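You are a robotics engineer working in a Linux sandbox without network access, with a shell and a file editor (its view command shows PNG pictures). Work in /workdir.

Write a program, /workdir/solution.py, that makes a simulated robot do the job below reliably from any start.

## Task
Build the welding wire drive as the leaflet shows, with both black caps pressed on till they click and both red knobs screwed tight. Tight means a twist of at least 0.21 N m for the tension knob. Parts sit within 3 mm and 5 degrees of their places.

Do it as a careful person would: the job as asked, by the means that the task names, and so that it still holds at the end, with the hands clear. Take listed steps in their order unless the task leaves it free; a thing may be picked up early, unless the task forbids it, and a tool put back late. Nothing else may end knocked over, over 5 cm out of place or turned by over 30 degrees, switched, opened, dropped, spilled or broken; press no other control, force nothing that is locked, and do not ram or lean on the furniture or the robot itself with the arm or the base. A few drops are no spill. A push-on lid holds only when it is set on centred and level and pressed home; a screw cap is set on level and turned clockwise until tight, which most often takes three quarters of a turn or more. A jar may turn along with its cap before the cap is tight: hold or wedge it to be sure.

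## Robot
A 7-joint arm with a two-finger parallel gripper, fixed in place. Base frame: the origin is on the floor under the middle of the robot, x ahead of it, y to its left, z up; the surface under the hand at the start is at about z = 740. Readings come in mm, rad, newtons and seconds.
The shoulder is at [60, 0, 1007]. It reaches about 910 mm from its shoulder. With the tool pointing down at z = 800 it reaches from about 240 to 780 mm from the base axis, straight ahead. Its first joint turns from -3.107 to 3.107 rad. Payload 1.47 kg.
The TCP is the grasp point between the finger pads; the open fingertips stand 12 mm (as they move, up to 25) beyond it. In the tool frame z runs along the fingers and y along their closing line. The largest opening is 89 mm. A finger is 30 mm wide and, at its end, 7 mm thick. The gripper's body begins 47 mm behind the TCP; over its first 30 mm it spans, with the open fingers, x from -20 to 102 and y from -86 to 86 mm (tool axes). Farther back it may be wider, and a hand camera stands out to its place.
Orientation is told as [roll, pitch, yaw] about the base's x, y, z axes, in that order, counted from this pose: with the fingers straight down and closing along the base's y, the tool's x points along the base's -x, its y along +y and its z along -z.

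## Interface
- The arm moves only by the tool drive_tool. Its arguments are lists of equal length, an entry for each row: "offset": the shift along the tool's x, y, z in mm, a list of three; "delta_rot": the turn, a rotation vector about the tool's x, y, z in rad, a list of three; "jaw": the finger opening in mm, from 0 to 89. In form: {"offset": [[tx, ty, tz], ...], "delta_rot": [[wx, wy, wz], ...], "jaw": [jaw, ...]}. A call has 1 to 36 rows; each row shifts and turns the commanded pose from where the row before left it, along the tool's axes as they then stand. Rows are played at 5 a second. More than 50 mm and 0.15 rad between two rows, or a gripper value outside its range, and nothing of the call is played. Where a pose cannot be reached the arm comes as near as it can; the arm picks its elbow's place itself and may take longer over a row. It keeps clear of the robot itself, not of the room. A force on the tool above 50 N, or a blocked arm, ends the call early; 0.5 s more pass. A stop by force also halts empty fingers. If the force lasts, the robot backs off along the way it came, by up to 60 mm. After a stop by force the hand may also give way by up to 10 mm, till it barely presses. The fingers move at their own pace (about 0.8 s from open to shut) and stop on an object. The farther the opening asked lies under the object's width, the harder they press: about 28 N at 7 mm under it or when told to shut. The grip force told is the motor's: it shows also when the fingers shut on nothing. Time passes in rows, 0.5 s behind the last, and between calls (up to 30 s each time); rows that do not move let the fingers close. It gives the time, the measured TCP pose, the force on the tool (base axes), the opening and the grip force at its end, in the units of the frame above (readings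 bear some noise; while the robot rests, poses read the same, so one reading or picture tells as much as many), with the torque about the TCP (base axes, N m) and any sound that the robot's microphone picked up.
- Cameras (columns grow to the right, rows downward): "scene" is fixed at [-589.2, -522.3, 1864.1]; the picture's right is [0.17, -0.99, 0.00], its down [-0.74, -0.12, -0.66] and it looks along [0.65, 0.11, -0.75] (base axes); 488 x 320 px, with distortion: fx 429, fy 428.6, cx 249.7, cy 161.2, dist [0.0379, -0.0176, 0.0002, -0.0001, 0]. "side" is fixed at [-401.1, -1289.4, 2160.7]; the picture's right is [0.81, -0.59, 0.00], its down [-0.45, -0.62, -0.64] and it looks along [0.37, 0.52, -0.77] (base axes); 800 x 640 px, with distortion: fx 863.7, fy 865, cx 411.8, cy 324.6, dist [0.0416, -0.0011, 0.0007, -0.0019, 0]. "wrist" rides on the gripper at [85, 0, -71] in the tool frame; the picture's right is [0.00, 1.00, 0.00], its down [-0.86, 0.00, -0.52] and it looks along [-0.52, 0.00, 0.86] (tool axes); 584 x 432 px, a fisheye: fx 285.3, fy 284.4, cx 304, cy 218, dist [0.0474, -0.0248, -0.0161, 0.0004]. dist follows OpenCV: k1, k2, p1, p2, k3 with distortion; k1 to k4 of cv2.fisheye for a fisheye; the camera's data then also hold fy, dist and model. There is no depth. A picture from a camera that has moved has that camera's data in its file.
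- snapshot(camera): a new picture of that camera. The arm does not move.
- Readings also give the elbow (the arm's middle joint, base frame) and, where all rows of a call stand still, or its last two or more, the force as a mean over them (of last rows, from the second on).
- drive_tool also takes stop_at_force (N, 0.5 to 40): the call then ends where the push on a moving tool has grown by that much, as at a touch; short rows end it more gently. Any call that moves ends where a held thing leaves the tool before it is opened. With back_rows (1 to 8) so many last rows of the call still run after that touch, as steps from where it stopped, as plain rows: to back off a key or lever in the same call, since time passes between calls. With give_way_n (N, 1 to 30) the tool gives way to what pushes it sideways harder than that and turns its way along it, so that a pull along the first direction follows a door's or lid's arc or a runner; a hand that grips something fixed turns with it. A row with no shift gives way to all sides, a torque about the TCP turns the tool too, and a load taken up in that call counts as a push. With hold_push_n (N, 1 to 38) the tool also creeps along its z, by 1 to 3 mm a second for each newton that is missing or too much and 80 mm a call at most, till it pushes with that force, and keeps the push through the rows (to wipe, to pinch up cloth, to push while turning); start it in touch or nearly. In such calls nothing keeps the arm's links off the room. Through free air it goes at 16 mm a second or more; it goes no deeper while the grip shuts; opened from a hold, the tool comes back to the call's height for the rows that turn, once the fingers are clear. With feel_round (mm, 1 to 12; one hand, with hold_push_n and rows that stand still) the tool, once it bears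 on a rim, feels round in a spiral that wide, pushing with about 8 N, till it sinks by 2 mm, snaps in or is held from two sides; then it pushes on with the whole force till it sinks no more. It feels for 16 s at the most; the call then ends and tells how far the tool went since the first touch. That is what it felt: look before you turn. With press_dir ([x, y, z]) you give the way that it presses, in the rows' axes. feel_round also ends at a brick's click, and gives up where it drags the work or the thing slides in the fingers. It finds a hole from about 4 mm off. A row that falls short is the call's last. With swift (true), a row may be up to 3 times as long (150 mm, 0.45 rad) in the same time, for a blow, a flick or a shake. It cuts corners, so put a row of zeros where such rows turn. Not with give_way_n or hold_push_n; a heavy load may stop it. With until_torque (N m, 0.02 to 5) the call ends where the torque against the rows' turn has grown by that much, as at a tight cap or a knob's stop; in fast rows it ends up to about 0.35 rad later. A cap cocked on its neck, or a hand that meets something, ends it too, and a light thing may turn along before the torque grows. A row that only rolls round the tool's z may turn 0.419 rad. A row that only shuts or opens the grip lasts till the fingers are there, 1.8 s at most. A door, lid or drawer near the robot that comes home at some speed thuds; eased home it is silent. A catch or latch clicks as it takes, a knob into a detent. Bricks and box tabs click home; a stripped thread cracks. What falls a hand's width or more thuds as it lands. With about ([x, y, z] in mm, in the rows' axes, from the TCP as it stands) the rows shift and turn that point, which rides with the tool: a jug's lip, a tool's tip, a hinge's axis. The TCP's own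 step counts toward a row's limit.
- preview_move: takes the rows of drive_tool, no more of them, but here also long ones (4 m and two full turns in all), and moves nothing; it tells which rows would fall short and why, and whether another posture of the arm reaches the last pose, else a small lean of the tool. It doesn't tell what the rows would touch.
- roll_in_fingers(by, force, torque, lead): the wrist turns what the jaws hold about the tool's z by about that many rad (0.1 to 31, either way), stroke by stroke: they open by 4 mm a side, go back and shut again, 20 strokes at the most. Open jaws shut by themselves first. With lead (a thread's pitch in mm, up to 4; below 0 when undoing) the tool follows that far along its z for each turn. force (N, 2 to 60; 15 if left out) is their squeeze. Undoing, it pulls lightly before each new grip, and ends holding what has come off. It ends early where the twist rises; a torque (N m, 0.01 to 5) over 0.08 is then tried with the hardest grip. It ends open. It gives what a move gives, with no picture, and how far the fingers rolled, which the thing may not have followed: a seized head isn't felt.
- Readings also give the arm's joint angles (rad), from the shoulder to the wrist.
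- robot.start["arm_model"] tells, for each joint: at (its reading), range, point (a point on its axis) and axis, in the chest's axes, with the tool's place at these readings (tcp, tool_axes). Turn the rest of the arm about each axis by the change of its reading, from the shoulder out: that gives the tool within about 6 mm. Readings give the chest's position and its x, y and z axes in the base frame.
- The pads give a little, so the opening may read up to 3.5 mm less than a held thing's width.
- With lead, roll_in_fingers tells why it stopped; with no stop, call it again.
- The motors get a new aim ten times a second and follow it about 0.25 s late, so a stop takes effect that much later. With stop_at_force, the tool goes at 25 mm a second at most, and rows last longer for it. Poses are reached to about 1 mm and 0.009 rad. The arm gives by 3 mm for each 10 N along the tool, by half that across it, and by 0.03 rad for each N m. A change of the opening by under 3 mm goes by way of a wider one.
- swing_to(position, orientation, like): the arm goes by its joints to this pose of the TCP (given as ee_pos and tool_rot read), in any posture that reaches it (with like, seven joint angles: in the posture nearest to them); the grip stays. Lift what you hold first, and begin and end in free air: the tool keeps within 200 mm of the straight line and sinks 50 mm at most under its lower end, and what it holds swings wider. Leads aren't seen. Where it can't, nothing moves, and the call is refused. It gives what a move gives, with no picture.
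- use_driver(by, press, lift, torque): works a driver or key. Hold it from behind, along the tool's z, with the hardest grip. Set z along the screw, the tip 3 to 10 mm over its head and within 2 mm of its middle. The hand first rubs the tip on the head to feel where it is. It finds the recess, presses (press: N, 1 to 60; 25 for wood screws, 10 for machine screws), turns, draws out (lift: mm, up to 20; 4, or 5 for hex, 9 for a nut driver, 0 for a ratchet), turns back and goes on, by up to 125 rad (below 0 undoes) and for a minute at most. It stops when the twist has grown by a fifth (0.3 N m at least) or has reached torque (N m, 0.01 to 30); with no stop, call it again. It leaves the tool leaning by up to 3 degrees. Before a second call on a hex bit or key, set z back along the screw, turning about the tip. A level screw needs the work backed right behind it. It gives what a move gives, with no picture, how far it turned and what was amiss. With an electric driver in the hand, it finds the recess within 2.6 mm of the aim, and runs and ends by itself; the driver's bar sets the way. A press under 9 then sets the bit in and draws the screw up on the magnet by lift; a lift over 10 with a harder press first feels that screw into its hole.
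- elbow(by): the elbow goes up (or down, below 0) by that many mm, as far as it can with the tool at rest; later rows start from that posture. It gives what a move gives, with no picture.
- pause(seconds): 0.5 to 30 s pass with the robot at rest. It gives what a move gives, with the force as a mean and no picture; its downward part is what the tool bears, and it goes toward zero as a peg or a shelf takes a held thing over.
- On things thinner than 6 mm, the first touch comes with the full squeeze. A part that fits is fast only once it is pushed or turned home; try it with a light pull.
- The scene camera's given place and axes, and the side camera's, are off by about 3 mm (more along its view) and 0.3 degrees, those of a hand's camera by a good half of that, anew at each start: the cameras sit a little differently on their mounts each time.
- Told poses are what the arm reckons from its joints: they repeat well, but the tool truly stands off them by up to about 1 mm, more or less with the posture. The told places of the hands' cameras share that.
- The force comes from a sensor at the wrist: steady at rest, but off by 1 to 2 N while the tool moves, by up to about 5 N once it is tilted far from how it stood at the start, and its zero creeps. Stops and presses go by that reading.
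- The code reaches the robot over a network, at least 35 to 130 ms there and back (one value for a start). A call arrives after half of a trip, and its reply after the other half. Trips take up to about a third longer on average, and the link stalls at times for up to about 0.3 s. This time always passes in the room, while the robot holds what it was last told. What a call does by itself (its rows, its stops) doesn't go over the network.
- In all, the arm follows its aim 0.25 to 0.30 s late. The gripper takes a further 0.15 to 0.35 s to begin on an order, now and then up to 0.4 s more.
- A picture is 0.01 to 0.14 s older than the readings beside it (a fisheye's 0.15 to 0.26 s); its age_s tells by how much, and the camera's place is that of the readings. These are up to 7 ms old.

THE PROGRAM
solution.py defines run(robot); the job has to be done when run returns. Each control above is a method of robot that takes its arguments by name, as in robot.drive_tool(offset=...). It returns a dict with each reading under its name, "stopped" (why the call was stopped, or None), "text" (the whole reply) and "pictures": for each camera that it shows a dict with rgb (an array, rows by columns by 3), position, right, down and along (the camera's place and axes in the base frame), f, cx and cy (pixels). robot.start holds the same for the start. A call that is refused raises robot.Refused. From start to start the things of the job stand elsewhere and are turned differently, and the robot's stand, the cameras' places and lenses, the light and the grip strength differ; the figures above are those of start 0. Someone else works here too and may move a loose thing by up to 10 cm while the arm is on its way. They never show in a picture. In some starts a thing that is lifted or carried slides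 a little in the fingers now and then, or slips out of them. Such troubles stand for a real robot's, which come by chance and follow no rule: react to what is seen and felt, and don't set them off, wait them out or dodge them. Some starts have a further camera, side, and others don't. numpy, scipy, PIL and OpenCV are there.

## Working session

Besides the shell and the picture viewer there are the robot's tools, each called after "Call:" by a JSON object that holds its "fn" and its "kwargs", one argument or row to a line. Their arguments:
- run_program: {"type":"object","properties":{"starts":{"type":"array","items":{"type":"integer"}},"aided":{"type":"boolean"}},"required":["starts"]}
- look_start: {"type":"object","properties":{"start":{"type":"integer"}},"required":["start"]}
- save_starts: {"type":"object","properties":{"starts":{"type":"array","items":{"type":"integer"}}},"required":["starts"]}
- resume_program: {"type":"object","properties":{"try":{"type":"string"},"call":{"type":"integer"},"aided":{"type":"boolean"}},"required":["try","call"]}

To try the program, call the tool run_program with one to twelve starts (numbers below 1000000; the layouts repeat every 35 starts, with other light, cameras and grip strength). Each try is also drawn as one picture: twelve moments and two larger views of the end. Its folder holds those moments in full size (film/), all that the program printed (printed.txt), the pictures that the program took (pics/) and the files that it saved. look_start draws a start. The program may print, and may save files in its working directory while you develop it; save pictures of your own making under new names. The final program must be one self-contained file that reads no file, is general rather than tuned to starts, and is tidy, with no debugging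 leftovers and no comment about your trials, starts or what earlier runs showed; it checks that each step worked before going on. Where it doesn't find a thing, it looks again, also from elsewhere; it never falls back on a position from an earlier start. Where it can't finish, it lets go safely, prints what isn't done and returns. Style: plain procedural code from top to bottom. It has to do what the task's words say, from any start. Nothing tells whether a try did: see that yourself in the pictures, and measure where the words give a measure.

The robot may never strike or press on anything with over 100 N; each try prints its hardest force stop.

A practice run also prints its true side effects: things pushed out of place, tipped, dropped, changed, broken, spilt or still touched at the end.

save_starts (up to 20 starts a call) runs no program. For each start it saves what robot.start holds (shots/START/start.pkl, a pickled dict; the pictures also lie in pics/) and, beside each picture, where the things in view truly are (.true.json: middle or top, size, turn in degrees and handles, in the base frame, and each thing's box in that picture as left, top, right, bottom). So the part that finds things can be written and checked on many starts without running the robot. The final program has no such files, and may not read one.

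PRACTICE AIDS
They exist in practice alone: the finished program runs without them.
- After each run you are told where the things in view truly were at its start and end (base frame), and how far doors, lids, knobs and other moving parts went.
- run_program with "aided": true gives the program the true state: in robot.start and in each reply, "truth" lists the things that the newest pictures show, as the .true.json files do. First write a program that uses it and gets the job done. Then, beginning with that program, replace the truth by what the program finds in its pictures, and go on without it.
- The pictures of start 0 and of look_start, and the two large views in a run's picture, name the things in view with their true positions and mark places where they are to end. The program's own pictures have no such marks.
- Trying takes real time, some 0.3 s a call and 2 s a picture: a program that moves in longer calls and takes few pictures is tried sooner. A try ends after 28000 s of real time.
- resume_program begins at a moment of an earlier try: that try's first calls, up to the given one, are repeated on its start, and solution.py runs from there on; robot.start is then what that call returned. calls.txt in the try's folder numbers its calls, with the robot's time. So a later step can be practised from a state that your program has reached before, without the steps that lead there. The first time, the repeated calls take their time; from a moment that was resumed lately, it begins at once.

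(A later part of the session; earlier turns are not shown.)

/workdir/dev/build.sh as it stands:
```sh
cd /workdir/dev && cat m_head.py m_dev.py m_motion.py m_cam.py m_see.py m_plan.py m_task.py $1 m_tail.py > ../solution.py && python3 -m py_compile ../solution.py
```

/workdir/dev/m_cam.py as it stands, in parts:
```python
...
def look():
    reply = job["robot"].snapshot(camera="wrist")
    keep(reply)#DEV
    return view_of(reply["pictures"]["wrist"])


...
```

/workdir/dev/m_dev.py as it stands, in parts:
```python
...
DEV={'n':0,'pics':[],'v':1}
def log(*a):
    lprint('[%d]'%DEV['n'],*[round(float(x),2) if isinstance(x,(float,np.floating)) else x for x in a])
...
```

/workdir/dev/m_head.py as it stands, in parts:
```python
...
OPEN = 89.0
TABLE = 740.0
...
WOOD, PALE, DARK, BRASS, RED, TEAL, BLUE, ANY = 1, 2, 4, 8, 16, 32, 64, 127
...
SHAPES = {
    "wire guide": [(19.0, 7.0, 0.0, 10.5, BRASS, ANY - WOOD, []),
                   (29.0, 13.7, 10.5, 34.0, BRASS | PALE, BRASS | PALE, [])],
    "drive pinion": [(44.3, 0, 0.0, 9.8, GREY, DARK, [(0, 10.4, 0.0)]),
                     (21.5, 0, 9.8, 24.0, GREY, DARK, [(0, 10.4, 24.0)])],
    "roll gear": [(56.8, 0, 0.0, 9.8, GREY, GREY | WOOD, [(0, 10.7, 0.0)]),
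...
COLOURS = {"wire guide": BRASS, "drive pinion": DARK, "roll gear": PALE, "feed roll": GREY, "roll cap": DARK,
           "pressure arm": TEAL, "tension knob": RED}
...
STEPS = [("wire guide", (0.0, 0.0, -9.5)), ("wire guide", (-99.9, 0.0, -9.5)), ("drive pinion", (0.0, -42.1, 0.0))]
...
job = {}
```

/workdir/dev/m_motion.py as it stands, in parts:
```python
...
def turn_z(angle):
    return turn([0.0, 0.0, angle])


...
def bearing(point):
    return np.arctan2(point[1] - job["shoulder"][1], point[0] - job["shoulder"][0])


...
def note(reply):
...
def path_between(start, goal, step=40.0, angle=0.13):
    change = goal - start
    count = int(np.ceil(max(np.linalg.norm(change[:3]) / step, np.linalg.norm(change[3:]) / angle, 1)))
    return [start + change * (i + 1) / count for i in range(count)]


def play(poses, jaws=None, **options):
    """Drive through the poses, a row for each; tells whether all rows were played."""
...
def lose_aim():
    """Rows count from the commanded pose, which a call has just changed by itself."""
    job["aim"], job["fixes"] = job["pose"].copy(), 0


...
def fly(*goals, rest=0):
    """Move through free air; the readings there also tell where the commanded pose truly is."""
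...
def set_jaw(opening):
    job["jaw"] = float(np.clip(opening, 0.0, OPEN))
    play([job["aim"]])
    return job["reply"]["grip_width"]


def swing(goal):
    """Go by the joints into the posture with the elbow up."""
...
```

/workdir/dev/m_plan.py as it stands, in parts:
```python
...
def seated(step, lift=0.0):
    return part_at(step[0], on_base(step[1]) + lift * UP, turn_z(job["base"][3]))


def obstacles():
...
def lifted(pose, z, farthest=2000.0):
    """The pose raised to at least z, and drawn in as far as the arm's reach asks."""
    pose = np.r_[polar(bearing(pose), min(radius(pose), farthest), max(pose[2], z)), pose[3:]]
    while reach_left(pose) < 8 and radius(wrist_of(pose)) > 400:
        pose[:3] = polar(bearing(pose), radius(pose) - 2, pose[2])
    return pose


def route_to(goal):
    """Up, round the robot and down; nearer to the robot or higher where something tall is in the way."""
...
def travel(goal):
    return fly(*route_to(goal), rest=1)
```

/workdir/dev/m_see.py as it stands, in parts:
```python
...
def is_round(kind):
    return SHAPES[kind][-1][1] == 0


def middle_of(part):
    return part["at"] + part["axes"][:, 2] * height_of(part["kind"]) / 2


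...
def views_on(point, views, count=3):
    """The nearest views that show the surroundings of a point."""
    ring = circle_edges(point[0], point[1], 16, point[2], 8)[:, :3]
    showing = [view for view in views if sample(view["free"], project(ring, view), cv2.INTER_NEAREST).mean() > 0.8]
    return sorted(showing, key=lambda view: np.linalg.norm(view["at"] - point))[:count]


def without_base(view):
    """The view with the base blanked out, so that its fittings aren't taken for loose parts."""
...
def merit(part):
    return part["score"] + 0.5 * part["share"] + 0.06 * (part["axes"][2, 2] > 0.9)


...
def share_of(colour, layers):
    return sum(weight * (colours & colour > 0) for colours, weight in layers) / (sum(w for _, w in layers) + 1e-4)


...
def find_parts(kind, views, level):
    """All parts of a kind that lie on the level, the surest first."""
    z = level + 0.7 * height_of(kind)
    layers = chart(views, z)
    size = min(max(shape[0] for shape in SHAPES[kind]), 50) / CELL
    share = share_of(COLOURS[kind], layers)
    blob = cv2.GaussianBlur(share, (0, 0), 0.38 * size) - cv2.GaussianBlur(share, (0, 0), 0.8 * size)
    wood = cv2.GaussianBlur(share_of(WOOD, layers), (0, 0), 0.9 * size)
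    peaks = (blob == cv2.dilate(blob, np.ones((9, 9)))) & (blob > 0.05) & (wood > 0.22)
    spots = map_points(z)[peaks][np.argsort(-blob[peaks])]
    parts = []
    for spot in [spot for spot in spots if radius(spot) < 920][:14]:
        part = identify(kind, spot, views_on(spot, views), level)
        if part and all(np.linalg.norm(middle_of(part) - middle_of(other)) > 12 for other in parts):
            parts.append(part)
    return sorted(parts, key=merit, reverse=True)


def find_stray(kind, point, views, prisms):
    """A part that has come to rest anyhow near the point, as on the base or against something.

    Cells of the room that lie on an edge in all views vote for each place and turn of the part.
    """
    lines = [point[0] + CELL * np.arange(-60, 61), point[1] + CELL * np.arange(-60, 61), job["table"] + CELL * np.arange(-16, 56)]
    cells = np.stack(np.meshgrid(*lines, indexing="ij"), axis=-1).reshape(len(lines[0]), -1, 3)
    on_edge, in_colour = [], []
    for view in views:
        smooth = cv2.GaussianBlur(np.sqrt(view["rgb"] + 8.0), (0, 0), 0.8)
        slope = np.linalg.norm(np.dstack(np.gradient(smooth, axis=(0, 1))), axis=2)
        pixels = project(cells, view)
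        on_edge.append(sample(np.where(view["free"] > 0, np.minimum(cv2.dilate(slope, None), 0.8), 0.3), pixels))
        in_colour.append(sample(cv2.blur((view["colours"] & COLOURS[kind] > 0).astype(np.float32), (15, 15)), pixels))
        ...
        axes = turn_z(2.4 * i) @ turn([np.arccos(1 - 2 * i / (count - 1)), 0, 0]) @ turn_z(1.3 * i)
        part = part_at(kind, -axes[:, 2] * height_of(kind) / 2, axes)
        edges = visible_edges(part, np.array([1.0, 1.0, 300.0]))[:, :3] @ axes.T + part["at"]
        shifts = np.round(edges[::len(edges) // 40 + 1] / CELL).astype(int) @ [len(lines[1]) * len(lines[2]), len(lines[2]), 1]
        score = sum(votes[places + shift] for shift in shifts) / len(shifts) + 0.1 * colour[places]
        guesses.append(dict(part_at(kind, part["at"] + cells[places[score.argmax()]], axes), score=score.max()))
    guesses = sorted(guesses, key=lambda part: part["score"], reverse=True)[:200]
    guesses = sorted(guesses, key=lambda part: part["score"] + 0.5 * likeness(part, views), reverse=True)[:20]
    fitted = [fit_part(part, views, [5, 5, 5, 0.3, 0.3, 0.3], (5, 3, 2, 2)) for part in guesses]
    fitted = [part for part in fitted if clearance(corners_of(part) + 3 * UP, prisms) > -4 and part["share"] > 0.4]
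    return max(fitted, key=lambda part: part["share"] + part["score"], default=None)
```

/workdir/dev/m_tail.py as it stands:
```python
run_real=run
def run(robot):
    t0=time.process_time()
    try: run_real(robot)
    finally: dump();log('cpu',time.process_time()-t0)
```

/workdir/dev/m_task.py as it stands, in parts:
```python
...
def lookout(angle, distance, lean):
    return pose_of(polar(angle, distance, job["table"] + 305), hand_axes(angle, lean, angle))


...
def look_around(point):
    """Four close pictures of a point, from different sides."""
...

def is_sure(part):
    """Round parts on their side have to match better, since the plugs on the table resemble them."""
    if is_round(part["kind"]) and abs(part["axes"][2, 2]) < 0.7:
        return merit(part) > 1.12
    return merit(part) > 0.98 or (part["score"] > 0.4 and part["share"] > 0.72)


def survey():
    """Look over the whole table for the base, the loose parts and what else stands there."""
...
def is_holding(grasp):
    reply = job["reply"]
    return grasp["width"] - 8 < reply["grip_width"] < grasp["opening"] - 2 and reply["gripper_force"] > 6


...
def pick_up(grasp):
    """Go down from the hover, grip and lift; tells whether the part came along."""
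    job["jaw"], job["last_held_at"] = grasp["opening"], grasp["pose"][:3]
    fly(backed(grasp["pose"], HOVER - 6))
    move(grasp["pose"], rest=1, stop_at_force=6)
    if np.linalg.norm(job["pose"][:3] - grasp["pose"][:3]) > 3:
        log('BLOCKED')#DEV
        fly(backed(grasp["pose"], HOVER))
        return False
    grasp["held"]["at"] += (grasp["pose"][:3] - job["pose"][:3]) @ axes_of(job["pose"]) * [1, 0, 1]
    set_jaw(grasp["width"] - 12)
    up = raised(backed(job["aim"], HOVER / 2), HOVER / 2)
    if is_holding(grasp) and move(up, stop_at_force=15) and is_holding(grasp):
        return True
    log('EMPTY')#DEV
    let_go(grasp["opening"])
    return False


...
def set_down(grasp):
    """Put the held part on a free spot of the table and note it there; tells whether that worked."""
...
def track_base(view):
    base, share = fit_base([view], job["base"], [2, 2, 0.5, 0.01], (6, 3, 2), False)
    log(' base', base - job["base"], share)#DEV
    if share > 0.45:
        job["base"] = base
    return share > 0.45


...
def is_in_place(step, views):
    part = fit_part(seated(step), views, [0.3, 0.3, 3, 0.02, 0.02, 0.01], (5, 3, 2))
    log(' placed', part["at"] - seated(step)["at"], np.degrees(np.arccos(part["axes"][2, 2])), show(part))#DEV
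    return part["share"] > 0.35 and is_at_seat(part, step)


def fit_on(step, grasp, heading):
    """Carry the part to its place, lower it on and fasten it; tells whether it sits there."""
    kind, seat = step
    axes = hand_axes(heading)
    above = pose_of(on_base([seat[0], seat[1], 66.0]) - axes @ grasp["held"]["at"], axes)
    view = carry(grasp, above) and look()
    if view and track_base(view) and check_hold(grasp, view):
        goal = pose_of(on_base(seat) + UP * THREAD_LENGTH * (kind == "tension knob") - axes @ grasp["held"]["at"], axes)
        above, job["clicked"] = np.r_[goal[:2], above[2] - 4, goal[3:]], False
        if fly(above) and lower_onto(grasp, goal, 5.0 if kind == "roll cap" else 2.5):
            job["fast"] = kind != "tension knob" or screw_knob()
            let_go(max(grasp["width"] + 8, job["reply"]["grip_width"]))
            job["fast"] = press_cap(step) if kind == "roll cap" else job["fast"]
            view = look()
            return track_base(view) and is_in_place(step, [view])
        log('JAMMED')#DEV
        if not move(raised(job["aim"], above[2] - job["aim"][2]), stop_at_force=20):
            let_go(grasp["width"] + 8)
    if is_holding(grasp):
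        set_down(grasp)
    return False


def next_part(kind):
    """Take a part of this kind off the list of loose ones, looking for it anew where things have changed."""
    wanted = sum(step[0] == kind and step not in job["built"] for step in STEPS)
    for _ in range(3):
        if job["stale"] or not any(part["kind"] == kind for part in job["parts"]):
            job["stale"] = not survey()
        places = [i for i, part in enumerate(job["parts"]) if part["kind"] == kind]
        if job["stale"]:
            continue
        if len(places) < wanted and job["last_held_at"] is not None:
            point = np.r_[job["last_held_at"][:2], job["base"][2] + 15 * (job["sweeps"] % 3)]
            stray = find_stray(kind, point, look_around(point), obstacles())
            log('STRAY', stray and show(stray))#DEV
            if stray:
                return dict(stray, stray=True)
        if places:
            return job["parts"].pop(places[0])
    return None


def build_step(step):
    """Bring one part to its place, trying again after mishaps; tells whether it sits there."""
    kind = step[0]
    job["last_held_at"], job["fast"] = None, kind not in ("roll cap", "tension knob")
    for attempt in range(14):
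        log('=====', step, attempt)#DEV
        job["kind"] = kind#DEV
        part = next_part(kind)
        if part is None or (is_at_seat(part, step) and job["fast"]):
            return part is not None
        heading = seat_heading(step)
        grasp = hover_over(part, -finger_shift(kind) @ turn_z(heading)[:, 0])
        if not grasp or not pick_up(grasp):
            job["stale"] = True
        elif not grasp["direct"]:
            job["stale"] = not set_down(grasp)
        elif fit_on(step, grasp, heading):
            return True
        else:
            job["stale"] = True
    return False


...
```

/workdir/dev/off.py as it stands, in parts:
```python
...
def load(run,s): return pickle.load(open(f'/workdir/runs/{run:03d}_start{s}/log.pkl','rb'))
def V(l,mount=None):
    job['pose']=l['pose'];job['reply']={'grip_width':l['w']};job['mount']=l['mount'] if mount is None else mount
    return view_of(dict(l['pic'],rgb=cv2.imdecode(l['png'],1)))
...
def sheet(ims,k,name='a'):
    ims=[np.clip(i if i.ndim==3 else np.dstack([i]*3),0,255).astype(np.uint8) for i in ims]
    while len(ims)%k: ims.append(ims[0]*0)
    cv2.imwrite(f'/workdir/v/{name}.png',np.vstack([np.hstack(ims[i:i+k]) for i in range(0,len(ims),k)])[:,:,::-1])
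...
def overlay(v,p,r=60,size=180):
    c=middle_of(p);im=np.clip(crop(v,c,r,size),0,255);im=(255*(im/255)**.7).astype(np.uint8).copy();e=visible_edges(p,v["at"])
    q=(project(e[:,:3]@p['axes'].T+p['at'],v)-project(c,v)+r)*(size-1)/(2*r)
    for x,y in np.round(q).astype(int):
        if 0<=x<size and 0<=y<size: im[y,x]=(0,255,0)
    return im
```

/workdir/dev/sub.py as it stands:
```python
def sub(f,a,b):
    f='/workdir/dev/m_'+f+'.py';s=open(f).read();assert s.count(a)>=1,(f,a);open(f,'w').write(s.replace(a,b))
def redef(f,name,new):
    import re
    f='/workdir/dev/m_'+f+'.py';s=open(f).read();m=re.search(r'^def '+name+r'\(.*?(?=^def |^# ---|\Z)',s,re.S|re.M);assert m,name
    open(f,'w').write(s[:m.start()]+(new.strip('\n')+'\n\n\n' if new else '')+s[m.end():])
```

```bash
cd /workdir && python3 - <<'E'
exec(open('dev/sub.py').read())
sub('see','''    share = share_of(COLOURS[kind], layers)
    blob''','''    disc = cv2.getStructuringElement(cv2.MORPH_ELLIPSE, (35, 35))
    tabletop = cv2.morphologyEx((share_of(WOOD, layers) > 0.4).astype(np.uint8), cv2.MORPH_CLOSE, disc)
    share = share_of(COLOURS[kind], layers) * tabletop
    blob''')
sub('see','''    wood = cv2.GaussianBlur(share_of(WOOD, layers), (0, 0), 0.9 * size)
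''','')
sub('see',' & (blob > 0.05) & (wood > 0.22)',' & (blob > 0.04)')
sub('see','[:14]','[:18]')
E
cat > dev/t2.py <<'E'
exec(open('/workdir/dev/off.py').read());exec(open('/workdir/dev/m_task.py').read())
def show(p): return p['kind'],p['score'],p['share']
for a in sys.argv[1:]:
    r,s=map(int,a.split(':'));L=load(r,s);h=[l for l in L if l['tag'] in('pick_up','look_again')];S=[l for l in L if l['tag']=='sweep' and l['n']<h[0]['n']];vs=[V(l,h[0]['mount']) for l in S];job.update(base=h[0]['base'],built=[],table=h[0]['table']);t0=time.process_time()
    vs=[without_base(v) for v in vs]
    T={tuple(np.round(t['centre'])):t for l in S for t in l['truth']};good=[];bad=[]
    for k in SHAPES:
        for p in find_parts(k,vs,job['table']):
            d=min(np.linalg.norm(middle_of(p)-c) for c,t in T.items() if t['name']==k);d2=min(np.linalg.norm(middle_of(p)-c) for c,t in T.items() if t['name'] in SHAPES)
            if d<6: good.append((round(merit(p),2),k,is_sure(p)))
            elif d2>18: bad.append((round(merit(p),2),k,is_sure(p)))
    print(s,len(good),*min(good),'| bad',*max(bad+[(0,)]),round(time.process_time()-t0))
E
(python3 dev/t2.py 11:11 11:24 11:33 11:16 12:0 12:3 12:13 > /tmp/a.txt &  python3 dev/t2.py 12:18 12:22 12:23 12:26 12:29 12:31 12:51 > /tmp/b.txt; wait); cat /tmp/a.txt /tmp/b.txt
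```

```text
11 13 1.2 wire guide True | bad 1.03 roll gear True 16
24 13 1.25 wire guide True | bad 1.03 roll gear True 16
33 13 1.03 feed roll True | bad 0.95 roll gear False 15
16 13 1.17 roll cap True | bad 0.91 roll cap False 14
0 13 1.28 roll cap True | bad 0.97 roll cap False 15
3 13 1.24 roll cap True | bad 0.9 tension knob False 16
13 13 1.1 wire guide True | bad 0.99 roll gear True 19
18 13 1.05 wire guide True | bad 1.01 roll gear True 17
22 13 1.25 roll cap True | bad 1.18 roll gear True 14
23 13 1.2 wire guide True | bad 1.04 roll gear True 15
26 13 1.05 roll cap True | bad 0.94 roll cap False 13
29 13 1.14 roll cap True | bad 0.98 roll cap False 14
31 13 1.13 tension knob True | bad 0.98 roll gear False 16
51 13 1.09 roll cap True | bad 0.96 tension knob False 14
```

```bash
cd /workdir && cat > dev/t3.py <<'E'
exec(open('/workdir/dev/off.py').read());exec(open('/workdir/dev/m_task.py').read())
def show(p): return p['kind'],p['score'],p['share']
ims=[]
for a in sys.argv[1:]:
    r,s=map(int,a.split(':'));L=load(r,s);h=[l for l in L if l['tag'] in('pick_up','look_again')];S=[l for l in L if l['tag']=='sweep' and l['n']<h[0]['n']];vs=[V(l,h[0]['mount']) for l in S];job.update(base=h[0]['base'],built=[],table=h[0]['table']);t0=time.process_time()
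    vs=[without_base(v) for v in vs]
    T={tuple(np.round(t['centre'])):t for l in S for t in l['truth']};good=[];bad=[]
    for k in ['roll gear','roll cap','tension knob']:
        for p in find_parts(k,vs,job['table']):
            d2=min(np.linalg.norm(middle_of(p)-c) for c,t in T.items() if t['name'] in SHAPES)
            if d2>18 and merit(p)>0.955: print(s,k,p['axes'][2,2].round(),round(p['score'],2),round(p['share'],2),round(d2));ims.append(overlay(views_on(middle_of(p),vs)[0],p,45,150))
sheet(ims,6)
E
python3 dev/t3.py 11:11 11:24 12:0 12:13 12:18 12:22 12:23 12:29 12:51
```

```text
11 roll gear 1.0 0.82 0.31 174
11 tension knob 0.0 0.72 0.5 165
24 roll gear 1.0 0.8 0.34 293
0 roll cap -0.0 0.63 0.68 338
13 roll gear 1.0 0.82 0.22 263
18 roll gear 1.0 0.79 0.33 277
22 roll gear 0.0 0.9 0.55 199
23 roll gear 1.0 0.79 0.37 295
23 roll cap -0.0 0.62 0.69 234
29 roll cap -0.0 0.63 0.7 358
29 tension knob 0.0 0.65 0.63 226
51 roll cap -0.0 0.63 0.66 269
51 tension knob -0.0 0.67 0.58 122
```

View /workdir/v/a.png

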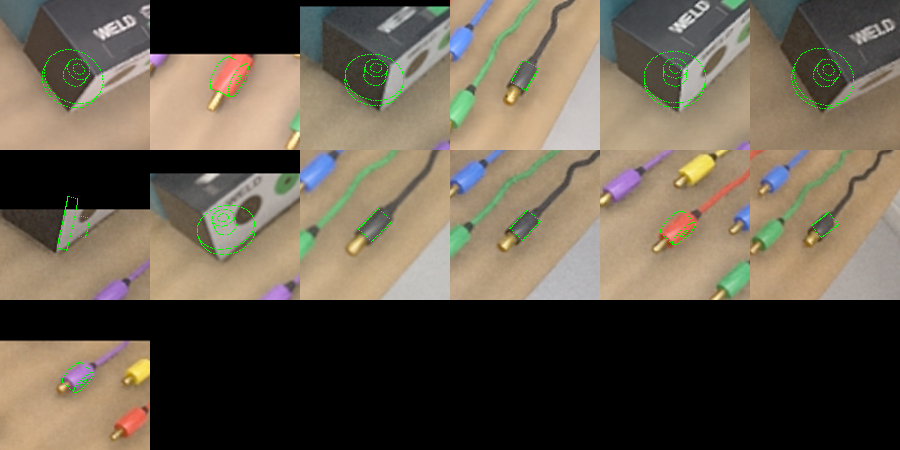

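```bash
cd /workdir && python3 - <<'E'
exec(open('dev/sub.py').read())
redef('task','is_sure','''
def is_sure(part):
    """Round parts on their side have to match better, since the plugs on the table resemble them."""
    if is_round(part["kind"]) and abs(part["axes"][2, 2]) < 0.7:
        return merit(part) > 1.12 and part["share"] > 0.6
    return (merit(part) > 0.98 and part["share"] > 0.42) or (part["score"] > 0.4 and part["share"] > 0.72)
''')
sub('task','return track_base(view) and is_in_place(step, [view])','return track_base(view) and is_in_place(step, [view]) and job["fast"]')
sub('see','def find_stray(kind, point, views, prisms):','def find_stray(likely, point, views, prisms):')
sub('see','''    Cells of the room that lie on an edge in all views vote for each place and turn of the part.
    """
''','''    Cells of the room that lie on an edge in all views vote for each place and turn of the part; the
    winners, and the part as it is likely to lie, are then fitted to the pictures.
    """
    kind = likely["kind"]
''')
sub('see','for part in guesses]\n','for part in guesses + [likely]]\n')
redef('task','next_part','''
def next_part(step):
    """Take the step's part off the list of loose ones, looking for it anew where things have changed."""
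    kind = step[0]
    wanted = sum(other[0] == kind and other not in job["built"] for other in STEPS)
    for _ in range(3):
        if job["stale"] or not any(part["kind"] == kind for part in job["parts"]):
            job["stale"] = not survey()
        places = [i for i, part in enumerate(job["parts"]) if part["kind"] == kind]
        if job["stale"]:
            continue
        if len(places) < wanted and job["last_held_at"] is not None:
            point = np.r_[job["last_held_at"][:2], job["base"][2] + 15 * (job["sweeps"] % 3)]
            stray = find_stray(seated(step), point, look_around(point), obstacles())
            log('STRAY', stray and show(stray))#DEV
            if stray:
                return dict(stray, stray=True)
        if places:
            return job["parts"].pop(places[0])
    return None
''')
sub('task','part = next_part(kind)','part = next_part(step)')
redef('task','run','''
def withdraw():
    """Put down what is still held and bring the hand clear."""
    if job["grasp"] and is_holding(job["grasp"]):
        set_down(job["grasp"])
    travel(lookout(bearing(job["aim"]), 450, 0.5))


def run(robot):
    job.update(robot=robot, shoulder=np.array(robot.start["chest position"]) + [60.0, 0.0, 0.0], table=TABLE, jaw=OPEN,
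               mount=np.zeros(7), wood=[0.19, -0.29, 4.9], base=None, calibrated=False, stale=True, sweeps=0,
               grasp=None, parts=[], built=[], bystanders=[])
    note(robot.start)
    DEV['n'] = 0#DEV
    lose_aim()
    try:
        fly(lifted(job["aim"], TABLE + 340))
        swing(lifted(lookout(bearing(job["aim"]), 430, 0.15), TABLE + 340))
        for step in STEPS:
            if not build_step(step):
                break
            job["built"].append(step)
    except robot.Refused as refusal:
        print("The robot refused a move:", refusal)
    withdraw()
    look()#DEV
    left = [kind for kind, _ in STEPS[len(job["built"]):]]
    print("Not fitted: " + ", ".join(left) if left else "The wire drive is built: caps clicked, knobs tight.")
''')
sub('task','''job["jaw"], job["last_held_at"] = grasp["opening"], grasp["pose"][:3]''','''job.update(grasp=grasp, jaw=grasp["opening"], last_held_at=grasp["pose"][:3])''')
E
cat > dev/x_drop.py <<'E'

carry_real=carry
DROPPED=set()
def carry(grasp,goal):
    k=len(job['built'])
    if 'rng' not in DEV: DEV['rng']=np.random.default_rng(int(abs(job['robot'].start['ee_pos'][1])*10+job['robot'].start['pictures']['wrist']['f']*100))
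    rng=DEV['rng']
    if k not in DROPPED:
        DROPPED.add(k)
        if rng.random()<0.4:
            route=[job['aim']]+route_to(goal);ps=[p for a,b in zip(route,route[1:]) for p in path_between(a,b) if np.abs(a-b).max()>1e-3]
            i=int(rng.integers(len(ps)));ps=ps[:i+4]+[ps[:i+4][-1]]*2
            play(ps,[job['jaw']]*i+[grasp['width']+14]*(len(ps)-i));play([job['aim']]*3,[grasp['width']+14]*3)
            log('LETFALL',(job['pose'][:3]-job['base'][:3])@turn_z(job['base'][3]))
            set_jaw(job['jaw']);job['last_held_at']=job['pose'][:3]
            return False
    return carry_real(grasp,goal)
E
sh dev/build.sh x_drop.py; grep -n -B3 -A6 "left the tool" runs/011_start16/log.txt runs/012_start51/log.txt | cut -c1-260 | sed 's/runs.01._start//; s/T \[[^]]*\]//; s/q \[[^]]*\]//' | head -40
```

```text
16/log.txt-260-   . 125 194.1 fly<pick_up<build_step [458.6, 549.4, 819.0] F [0.1, -0.3, -1.0]  w 21.2 28.0 
16/log.txt-261-[125] err [-0.03 -0.05 -0.07 -2.56  1.18  1.62] 9
16/log.txt-262-[125] route 1 38.89
16/log.txt:263:   . 126 196.5 fly<travel<fit_on [559.2, 368.2, 889.6] F [2.2, -1.7, 0.5]  w 9.2 0.0  heard: thud stopped in row 9: the held thing left the tool; the commanded pose is now 
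16/log.txt-264-[126] DROPPED
16/log.txt-265-[126] ===== ('roll gear', (45.0, -20.45, 0.0), 36.0) 2
16/log.txt-266-[126] route 1 80.18
16/log.txt-267-   . 127 198.7 fly<travel<sweep [458.4, 162.5, 1044.1] F [0.4, -0.1, 0.1]  w 88.8 0.1 
16/log.txt-268-[127] err [-1.38  4.14 -0.26 13.66  3.89  3.75] 1
16/log.txt-269-[128] route 1 205.94
```

Call:
{"fn": "run_program", "kwargs": {
  "starts": [3,1,2,5,6,7,8,10],
  "aided": true
}}

```text
start 3: the program ran to its end; ended at 1740 s after 837 calls; force stops 0; side effects: none; picture: runs/013_start3/film.png
truly, at the start (base frame, mm): wire drive base middle [564.0, 256.0, 783.0], turned 136.0 degrees; drive pinion middle [196.0, 483.0, 752.0], turned -164.0 degrees; wire guide middle [293.0, 312.0, 757.0], turned -125.0 degrees; roll gear middle [250.0, 386.0, 752.0], turned -145.0 degrees; feed roll middle [412.0, 174.0, 747.0], turned 60.0 degrees; pressure arm middle [597.0, 7.0, 752.0], turned -45.0 degrees; wire guide middle [577.0, 567.0, 757.0], turned 60.0 degrees; roll gear middle [318.0, 535.0, 752.0], turned -50.0 degrees; feed roll middle [416.0, 544.0, 747.0], turned 72.0 degrees; pressure arm middle [763.0, 81.0, 752.0], turned -151.0 degrees; roll cap middle [780.0, -35.0, 748.0], turned 180.0 degrees; tension knob middle [659.0, 99.0, 752.0], turned -8.0 degrees; roll cap middle [738.0, -83.0, 748.0], turned 116.0 degrees; tension knob middle [682.0, -36.0, 752.0], turned -177.0 degrees
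truly, at the end (base frame, mm): wire drive base middle [564.0, 256.0, 783.0], turned 136.0 degrees; drive pinion middle [621.0, 296.0, 788.0], turned 150.0 degrees; wire guide middle [592.0, 266.0, 784.0], turned -44.0 degrees; roll gear middle [638.0, 249.0, 788.0], turned 159.0 degrees; feed roll middle [638.0, 249.0, 793.0], turned 57.0 degrees; pressure arm middle [597.0, 7.0, 752.0], turned -45.0 degrees; wire guide middle [663.0, 195.0, 784.0], turned -44.0 degrees; roll gear middle [574.0, 312.0, 788.0], turned -107.0 degrees; feed roll middle [573.0, 311.0, 793.0], turned 73.0 degrees; pressure arm middle [763.0, 81.0, 752.0], turned -151.0 degrees; roll cap middle [496.0, 515.0, 748.0], turned -141.0 degrees; tension knob middle [659.0, 99.0, 752.0], turned -8.0 degrees; roll cap middle [638.0, 249.0, 810.0], turned 149.0 degrees; tension knob middle [682.0, -37.0, 752.0], turned -177.0 degrees
Not fitted: roll cap, pressure arm, pressure arm, tension knob, tension knob

start 1: the program ran to its end; ended at 785 s after 402 calls; force stops 0; side effects: none; picture: runs/013_start1/film.png
truly, at the start (base frame, mm): wire drive base middle [429.0, 482.0, 783.0], turned -44.0 degrees; drive pinion middle [365.0, 704.0, 752.0], turned 39.0 degrees; wire guide middle [222.0, 453.0, 757.0], turned -82.0 degrees; roll gear middle [339.0, 353.0, 752.0], turned -49.0 degrees; feed roll middle [133.0, 603.0, 747.0], turned 153.0 degrees; pressure arm middle [684.0, 269.0, 752.0], turned 62.0 degrees; wire guide middle [440.0, 270.0, 757.0], turned -23.0 degrees; roll gear middle [121.0, 706.0, 752.0], turned -160.0 degrees; feed roll middle [45.0, 639.0, 747.0], turned -46.0 degrees; pressure arm middle [500.0, 133.0, 752.0], turned -12.0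 degrees; roll cap middle [383.0, 229.0, 748.0], turned 89.0 degrees; tension knob middle [596.0, 365.0, 752.0], turned 135.0 degrees; roll cap middle [668.0, 112.0, 748.0], turned -64.0 degrees; tension knob middle [634.0, 324.0, 752.0], turned 124.0 degrees; green plug middle [713.0, -40.0, 749.0], turned 45.0 degrees; black plug middle [737.0, -115.0, 749.0], turned 45.0 degrees
truly, at the end (base frame, mm): wire drive base middle [430.0, 483.0, 783.0], turned -43.0 degrees; drive pinion middle [373.0, 442.0, 788.0], turned 28.0 degrees; wire guide middle [403.0, 473.0, 784.0], turned -43.0 degrees; roll gear middle [320.0, 319.0, 757.0], turned -96.0 degrees; feed roll middle [133.0, 603.0, 747.0], turned 153.0 degrees; pressure arm middle [684.0, 269.0, 752.0], turned 62.0 degrees; wire guide middle [330.0, 541.0, 784.0], turned -44.0 degrees; roll gear middle [356.0, 488.0, 788.0], turned -156.0 degrees; feed roll middle [45.0, 639.0, 747.0], turned -46.0 degrees; pressure arm middle [500.0, 133.0, 752.0], turned -12.0 degrees; roll cap middle [383.0, 229.0, 748.0], turned 89.0 degrees; tension knob middle [596.0, 365.0, 752.0], turned 135.0 degrees; roll cap middle [668.0, 112.0, 748.0], turned -64.0 degrees; tension knob middle [634.0, 324.0, 752.0], turned 124.0 degrees
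Not fitted: roll gear, feed roll, feed roll, roll cap, roll cap, pressure arm, pressure arm, tension knob, tension knob

start 2: the program ran to its end; ended at 1977 s after 1037 calls; force stops 0; side effects: none; picture: runs/013_start2/film.png
truly, at the start (base frame, mm): wire drive base middle [450.0, -451.0, 783.0], turned -131.0 degrees; drive pinion middle [598.0, -126.0, 752.0], turned 172.0 degrees; wire guide middle [497.0, -240.0, 757.0], turned -48.0 degrees; roll gear middle [735.0, -99.0, 752.0], turned 171.0 degrees; feed roll middle [418.0, -226.0, 747.0], turned 88.0 degrees; pressure arm middle [289.0, -373.0, 752.0], turned -110.0 degrees; wire guide middle [549.0, -181.0, 757.0], turned -92.0 degrees; roll gear middle [644.0, 2.0, 752.0], turned 76.0 degrees; feed roll middle [653.0, -399.0, 747.0], turned -133.0 degrees; pressure arm middle [164.0, -696.0, 752.0], turned 96.0 degrees; roll cap middle [170.0, -586.0, 748.0], turned 102.0 degrees; tension knob middle [81.0, -645.0, 752.0], turned 51.0 degrees; roll cap middle [263.0, -659.0, 748.0], turned -4.0 degrees; tension knob middle [101.0, -570.0, 752.0], turned 154.0 degrees
truly, at the end (base frame, mm): wire drive base middle [450.0, -451.0, 783.0], turned -131.0 degrees; drive pinion middle [407.0, -396.0, 788.0], turned 136.0 degrees; wire guide middle [438.0, -425.0, 784.0], turned -131.0 degrees; roll gear middle [393.0, -445.0, 788.0], turned 98.0 degrees; feed roll middle [394.0, -445.0, 793.0], turned 98.0 degrees; pressure arm middle [484.0, -405.0, 800.0], turned -131.0 degrees; wire guide middle [505.0, -349.0, 784.0], turned -132.0 degrees; roll gear middle [452.0, -377.0, 788.0], turned 77.0 degrees; feed roll middle [452.0, -377.0, 793.0], turned 157.0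 degrees; pressure arm middle [424.0, -472.0, 800.0], turned 49.0 degrees; roll cap middle [453.0, -377.0, 810.0], turned 137.0 degrees; tension knob middle [174.0, -523.0, 754.0], turned 52.0 degrees; roll cap middle [393.0, -445.0, 810.0], turned 16.0 degrees; tension knob middle [505.0, -380.0, 824.0], turned 177.0 degrees; green plug middle [-40.0, -713.0, 749.0], turned -45.0 degrees
Not fitted: tension knob

start 5: the program ran to its end; ended at 2062 s after 963 calls; force stops 0; side effects: none; picture: runs/013_start5/film.png
truly, at the start (base frame, mm): wire drive base middle [469.0, 244.0, 783.0], turned -33.0 degrees; drive pinion middle [396.0, 460.0, 752.0], turned 120.0 degrees; wire guide middle [84.0, 581.0, 757.0], turned -161.0 degrees; roll gear middle [252.0, 438.0, 752.0], turned -63.0 degrees; feed roll middle [191.0, 719.0, 747.0], turned -105.0 degrees; pressure arm middle [587.0, 44.0, 752.0], turned -131.0 degrees; wire guide middle [121.0, 510.0, 757.0], turned 60.0 degrees; roll gear middle [162.0, 392.0, 752.0], turned -106.0 degrees; feed roll middle [272.0, 686.0, 747.0], turned 114.0 degrees; pressure arm middle [676.0, -53.0, 752.0], turned 100.0 degrees; roll cap middle [700.0, 158.0, 748.0], turned 91.0 degrees; tension knob middle [810.0, 290.0, 752.0], turned 64.0 degrees; roll cap middle [608.0, 382.0, 748.0], turned 140.0 degrees; tension knob middle [636.0, 116.0, 752.0], turned 134.0 degrees
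truly, at the end (base frame, mm): wire drive base middle [467.0, 243.0, 783.0], turned -33.0 degrees; drive pinion middle [419.0, 192.0, 788.0], turned 99.0 degrees; wire guide middle [442.0, 227.0, 784.0], turned 147.0 degrees; roll gear middle [393.0, 235.0, 788.0], turned -113.0 degrees; feed roll middle [393.0, 235.0, 793.0], turned -160.0 degrees; pressure arm middle [416.0, 270.0, 800.0], turned 147.0 degrees; wire guide middle [359.0, 283.0, 784.0], turned -33.0 degrees; roll gear middle [468.0, 186.0, 788.0], turned -178.0 degrees; feed roll middle [468.0, 186.0, 793.0], turned -50.0 degrees; pressure arm middle [490.0, 220.0, 800.0], turned -34.0 degrees; roll cap middle [393.0, 236.0, 810.0], turned 115.0 degrees; tension knob middle [666.0, 224.0, 754.0], turned -100.0 degrees; roll cap middle [468.0, 186.0, 810.0], turned 144.0 degrees; tension knob middle [389.0, 287.0, 824.0], turned 153.0 degrees
Not fitted: tension knob

start 6: the program ran to its end; ended at 1299 s after 516 calls; force stops 0; side effects: none; picture: runs/013_start6/film.png
truly, at the start (base frame, mm): wire drive base middle [586.0, -115.0, 783.0], turned -78.0 degrees; drive pinion middle [409.0, 233.0, 752.0], turned -133.0 degrees; wire guide middle [561.0, 233.0, 757.0], turned 18.0 degrees; roll gear middle [496.0, 137.0, 752.0], turned -58.0 degrees; feed roll middle [509.0, 320.0, 747.0], turned -150.0 degrees; pressure arm middle [520.0, -469.0, 752.0], turned 96.0 degrees; wire guide middle [690.0, 184.0, 757.0], turned -67.0 degrees; roll gear middle [744.0, 97.0, 752.0], turned 110.0 degrees; feed roll middle [416.0, 101.0, 747.0], turned -7.0 degrees; pressure arm middle [626.0, -336.0, 752.0], turned -64.0 degrees; roll cap middle [635.0, -437.0, 748.0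], turned 86.0 degrees; tension knob middle [394.0, -153.0, 752.0], turned -36.0 degrees; roll cap middle [385.0, -448.0, 748.0], turned 141.0 degrees; tension knob middle [462.0, -317.0, 752.0], turned 47.0 degrees; leaflet middle [852.0, -192.0, 873.0], turned -84.0 degrees
truly, at the end (base frame, mm): wire drive base middle [586.0, -115.0, 783.0], turned -78.0 degrees; drive pinion middle [516.0, -117.0, 788.0], turned -178.0 degrees; wire guide middle [537.0, -11.0, 784.0], turned -78.0 degrees; roll gear middle [548.0, -157.0, 788.0], turned -65.0 degrees; feed roll middle [548.0, -157.0, 793.0], turned 132.0 degrees; pressure arm middle [588.0, -148.0, 800.0], turned 102.0 degrees; wire guide middle [558.0, -109.0, 784.0], turned -78.0 degrees; roll gear middle [528.0, -69.0, 788.0], turned 82.0 degrees; feed roll middle [528.0, -69.0, 793.0], turned -25.0 degrees; pressure arm middle [568.0, -60.0, 800.0], turned -78.0 degrees; roll cap middle [547.0, -157.0, 810.0], turned 106.0 degrees; tension knob middle [562.0, -29.0, 824.0], turned -28.0 degrees; roll cap middle [528.0, -69.0, 810.0], turned 130.0 degrees; tension knob middle [594.0, -179.0, 824.0], turned 44.0 degrees; leaflet middle [852.0, -192.0, 873.0], turned -84.0 degrees
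The wire drive is built: caps clicked, knobs tight.

start 7: the program ran to its end; ended at 1149 s after 622 calls; force stops 0; side effects: none; picture: runs/013_start7/film.png
truly, at the start (base frame, mm): wire drive base middle [581.0, -78.0, 783.0], turned -88.0 degrees; drive pinion middle [652.0, 123.0, 752.0], turned -6.0 degrees; wire guide middle [421.0, -28.0, 757.0], turned 175.0 degrees; roll gear middle [393.0, 150.0, 752.0], turned -6.0 degrees; feed roll middle [466.0, 377.0, 747.0], turned -36.0 degrees; pressure arm middle [528.0, -481.0, 752.0], turned 127.0 degrees; wire guide middle [462.0, 272.0, 757.0], turned -20.0 degrees; roll gear middle [661.0, 366.0, 752.0], turned -76.0 degrees; feed roll middle [501.0, 135.0, 747.0], turned 14.0 degrees; pressure arm middle [443.0, -333.0, 752.0], turned 173.0 degrees; roll cap middle [399.0, -100.0, 748.0], turned -146.0 degrees; tension knob middle [415.0, -202.0, 752.0], turned -50.0 degrees; roll cap middle [739.0, -343.0, 748.0], turned -85.0 degrees; tension knob middle [528.0, -330.0, 752.0], turned 105.0 degrees; green plug middle [426.0, -583.0, 749.0], turned 0.0 degrees; red plug middle [498.0, -583.0, 749.0], turned 0.0 degrees
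truly, at the end (base frame, mm): wire drive base middle [580.0, -78.0, 783.0], turned -88.0 degrees; drive pinion middle [512.0, -67.0, 788.0], turned -13.0 degrees; wire guide middle [554.0, -67.0, 784.0], turned 92.0 degrees; roll gear middle [670.0, 64.0, 757.0], turned 22.0 degrees; feed roll middle [466.0, 377.0, 747.0], turned -36.0 degrees; pressure arm middle [528.0, -481.0, 752.0], turned 127.0 degrees; wire guide middle [550.0, 33.0, 784.0], turned -88.0 degrees; roll gear middle [532.0, -22.0, 788.0], turned -109.0 degrees; feed roll middle [501.0, 135.0, 747.0], turned 14.0 degrees; pressure arm middle [443.0, -333.0, 752.0], turned 173.0 degrees; roll cap middle [399.0, -100.0, 748.0], turned -146.0 degrees; tension knob middle [415.0, -202.0, 752.0], turned -50.0 degrees; roll cap middle [739.0, -343.0, 748.0], turned -85.0 degrees; tension knob middle [528.0, -330.0, 752.0], turned 105.0 degrees; leaflet middle [853.0, -81.0, 873.0], turned -103.0 degrees
Not fitted: roll gear, feed roll, feed roll, roll cap, roll cap, pressure arm, pressure arm, tension knob, tension knob

start 8: the program ran to its end; ended at 1154 s after 535 calls; force stops 0; side effects: link yellow lead source was pushed out of place; picture: runs/013_start8/film.png
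truly, at the start (base frame, mm): wire drive base middle [446.0, 349.0, 783.0], turned 54.0 degrees; drive pinion middle [237.0, 441.0, 752.0], turned -18.0 degrees; wire guide middle [233.0, 540.0, 757.0], turned 6.0 degrees; roll gear middle [160.0, 475.0, 752.0], turned 124.0 degrees; feed roll middle [394.0, 639.0, 747.0], turned 165.0 degrees; pressure arm middle [670.0, 316.0, 752.0], turned 5.0 degrees; wire guide middle [292.0, 492.0, 757.0], turned 91.0 degrees; roll gear middle [131.0, 659.0, 752.0], turned -85.0 degrees; feed roll middle [111.0, 540.0, 747.0], turned 49.0 degrees; pressure arm middle [721.0, -16.0, 752.0], turned 84.0 degrees; roll cap middle [630.0, 19.0, 748.0], turned 98.0 degrees; tension knob middle [673.0, 146.0, 752.0], turned 114.0 degrees; roll cap middle [764.0, 100.0, 748.0], turned 14.0 degrees; tension knob middle [568.0, 158.0, 752.0], turned 5.0 degrees; leaflet middle [662.0, 631.0, 873.0], turned -48.0 degrees
truly, at the end (base frame, mm): wire drive base middle [446.0, 349.0, 783.0], turned 54.0 degrees; drive pinion middle [237.0, 441.0, 752.0], turned -18.0 degrees; wire guide middle [428.0, 374.0, 783.0], turned -30.0 degrees; roll gear middle [160.0, 475.0, 752.0], turned 124.0 degrees; feed roll middle [394.0, 639.0, 747.0], turned 165.0 degrees; pressure arm middle [670.0, 316.0, 752.0], turned 5.0 degrees; wire guide middle [460.0, 323.0, 784.0], turned 54.0 degrees; roll gear middle [131.0, 659.0, 752.0], turned -85.0 degrees; feed roll middle [111.0, 540.0, 747.0], turned 49.0 degrees; pressure arm middle [721.0, -16.0, 752.0], turned 84.0 degrees; roll cap middle [630.0, 19.0, 748.0], turned 98.0 degrees; tension knob middle [673.0, 146.0, 752.0], turned 114.0 degrees; roll cap middle [764.0, 100.0, 748.0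], turned 14.0 degrees; tension knob middle [568.0, 158.0, 752.0], turned 5.0 degrees; yellow plug middle [577.0, 67.0, 771.0], turned 7.0 degrees
Not fitted: wire guide, drive pinion, roll gear, roll gear, feed roll, feed roll, roll cap, roll cap, pressure arm, pressure arm, tension knob, tension knob

start 10: the program ran to its end; ended at 480 s after 268 calls; force stops 0; side effects: none; picture: runs/013_start10/film.png
truly, at the start (base frame, mm): wire drive base middle [398.0, -88.0, 783.0], turned 89.0 degrees; drive pinion middle [363.0, 99.0, 752.0], turned 54.0 degrees; wire guide middle [598.0, 16.0, 757.0], turned -157.0 degrees; roll gear middle [413.0, 337.0, 752.0], turned 165.0 degrees; feed roll middle [577.0, 321.0, 747.0], turned -28.0 degrees; pressure arm middle [571.0, -122.0, 752.0], turned -22.0 degrees; wire guide middle [536.0, -2.0, 757.0], turned -123.0 degrees; roll gear middle [471.0, 130.0, 752.0], turned 7.0 degrees; feed roll middle [460.0, 245.0, 747.0], turned -141.0 degrees; pressure arm middle [439.0, -366.0, 752.0], turned 178.0 degrees; roll cap middle [345.0, -437.0, 748.0], turned -24.0 degrees; tension knob middle [410.0, -276.0, 752.0], turned -35.0 degrees; roll cap middle [486.0, -296.0, 748.0], turned -25.0 degrees; tension knob middle [661.0, -208.0, 752.0], turned 165.0 degrees; leaflet middle [815.0, -22.0, 873.0], turned -92.0 degrees
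truly, at the end (base frame, mm): wire drive base middle [398.0, -88.0, 783.0], turned 89.0 degrees; drive pinion middle [363.0, 99.0, 752.0], turned 54.0 degrees; wire guide middle [424.0, -101.0, 784.0], turned -91.0 degrees; roll gear middle [413.0, 337.0, 752.0], turned 165.0 degrees; feed roll middle [577.0, 321.0, 747.0], turned -28.0 degrees; pressure arm middle [571.0, -122.0, 752.0], turned -22.0 degrees; wire guide middle [652.0, 74.0, 747.0], turned -112.0 degrees; roll gear middle [471.0, 130.0, 752.0], turned 7.0 degrees; feed roll middle [460.0, 245.0, 747.0], turned -141.0 degrees; pressure arm middle [439.0, -366.0, 752.0], turned 178.0 degrees; roll cap middle [345.0, -437.0, 748.0], turned -24.0 degrees; tension knob middle [410.0, -276.0, 752.0], turned -35.0 degrees; roll cap middle [486.0, -296.0, 748.0], turned -25.0 degrees; tension knob middle [661.0, -208.0, 752.0], turned 165.0 degrees; leaflet middle [815.0, -22.0, 873.0], turned -92.0 degrees
Not fitted: wire guide, drive pinion, roll gear, roll gear, feed roll, feed roll, roll cap, roll cap, pressure arm, pressure arm, tension knob, tension knob
```

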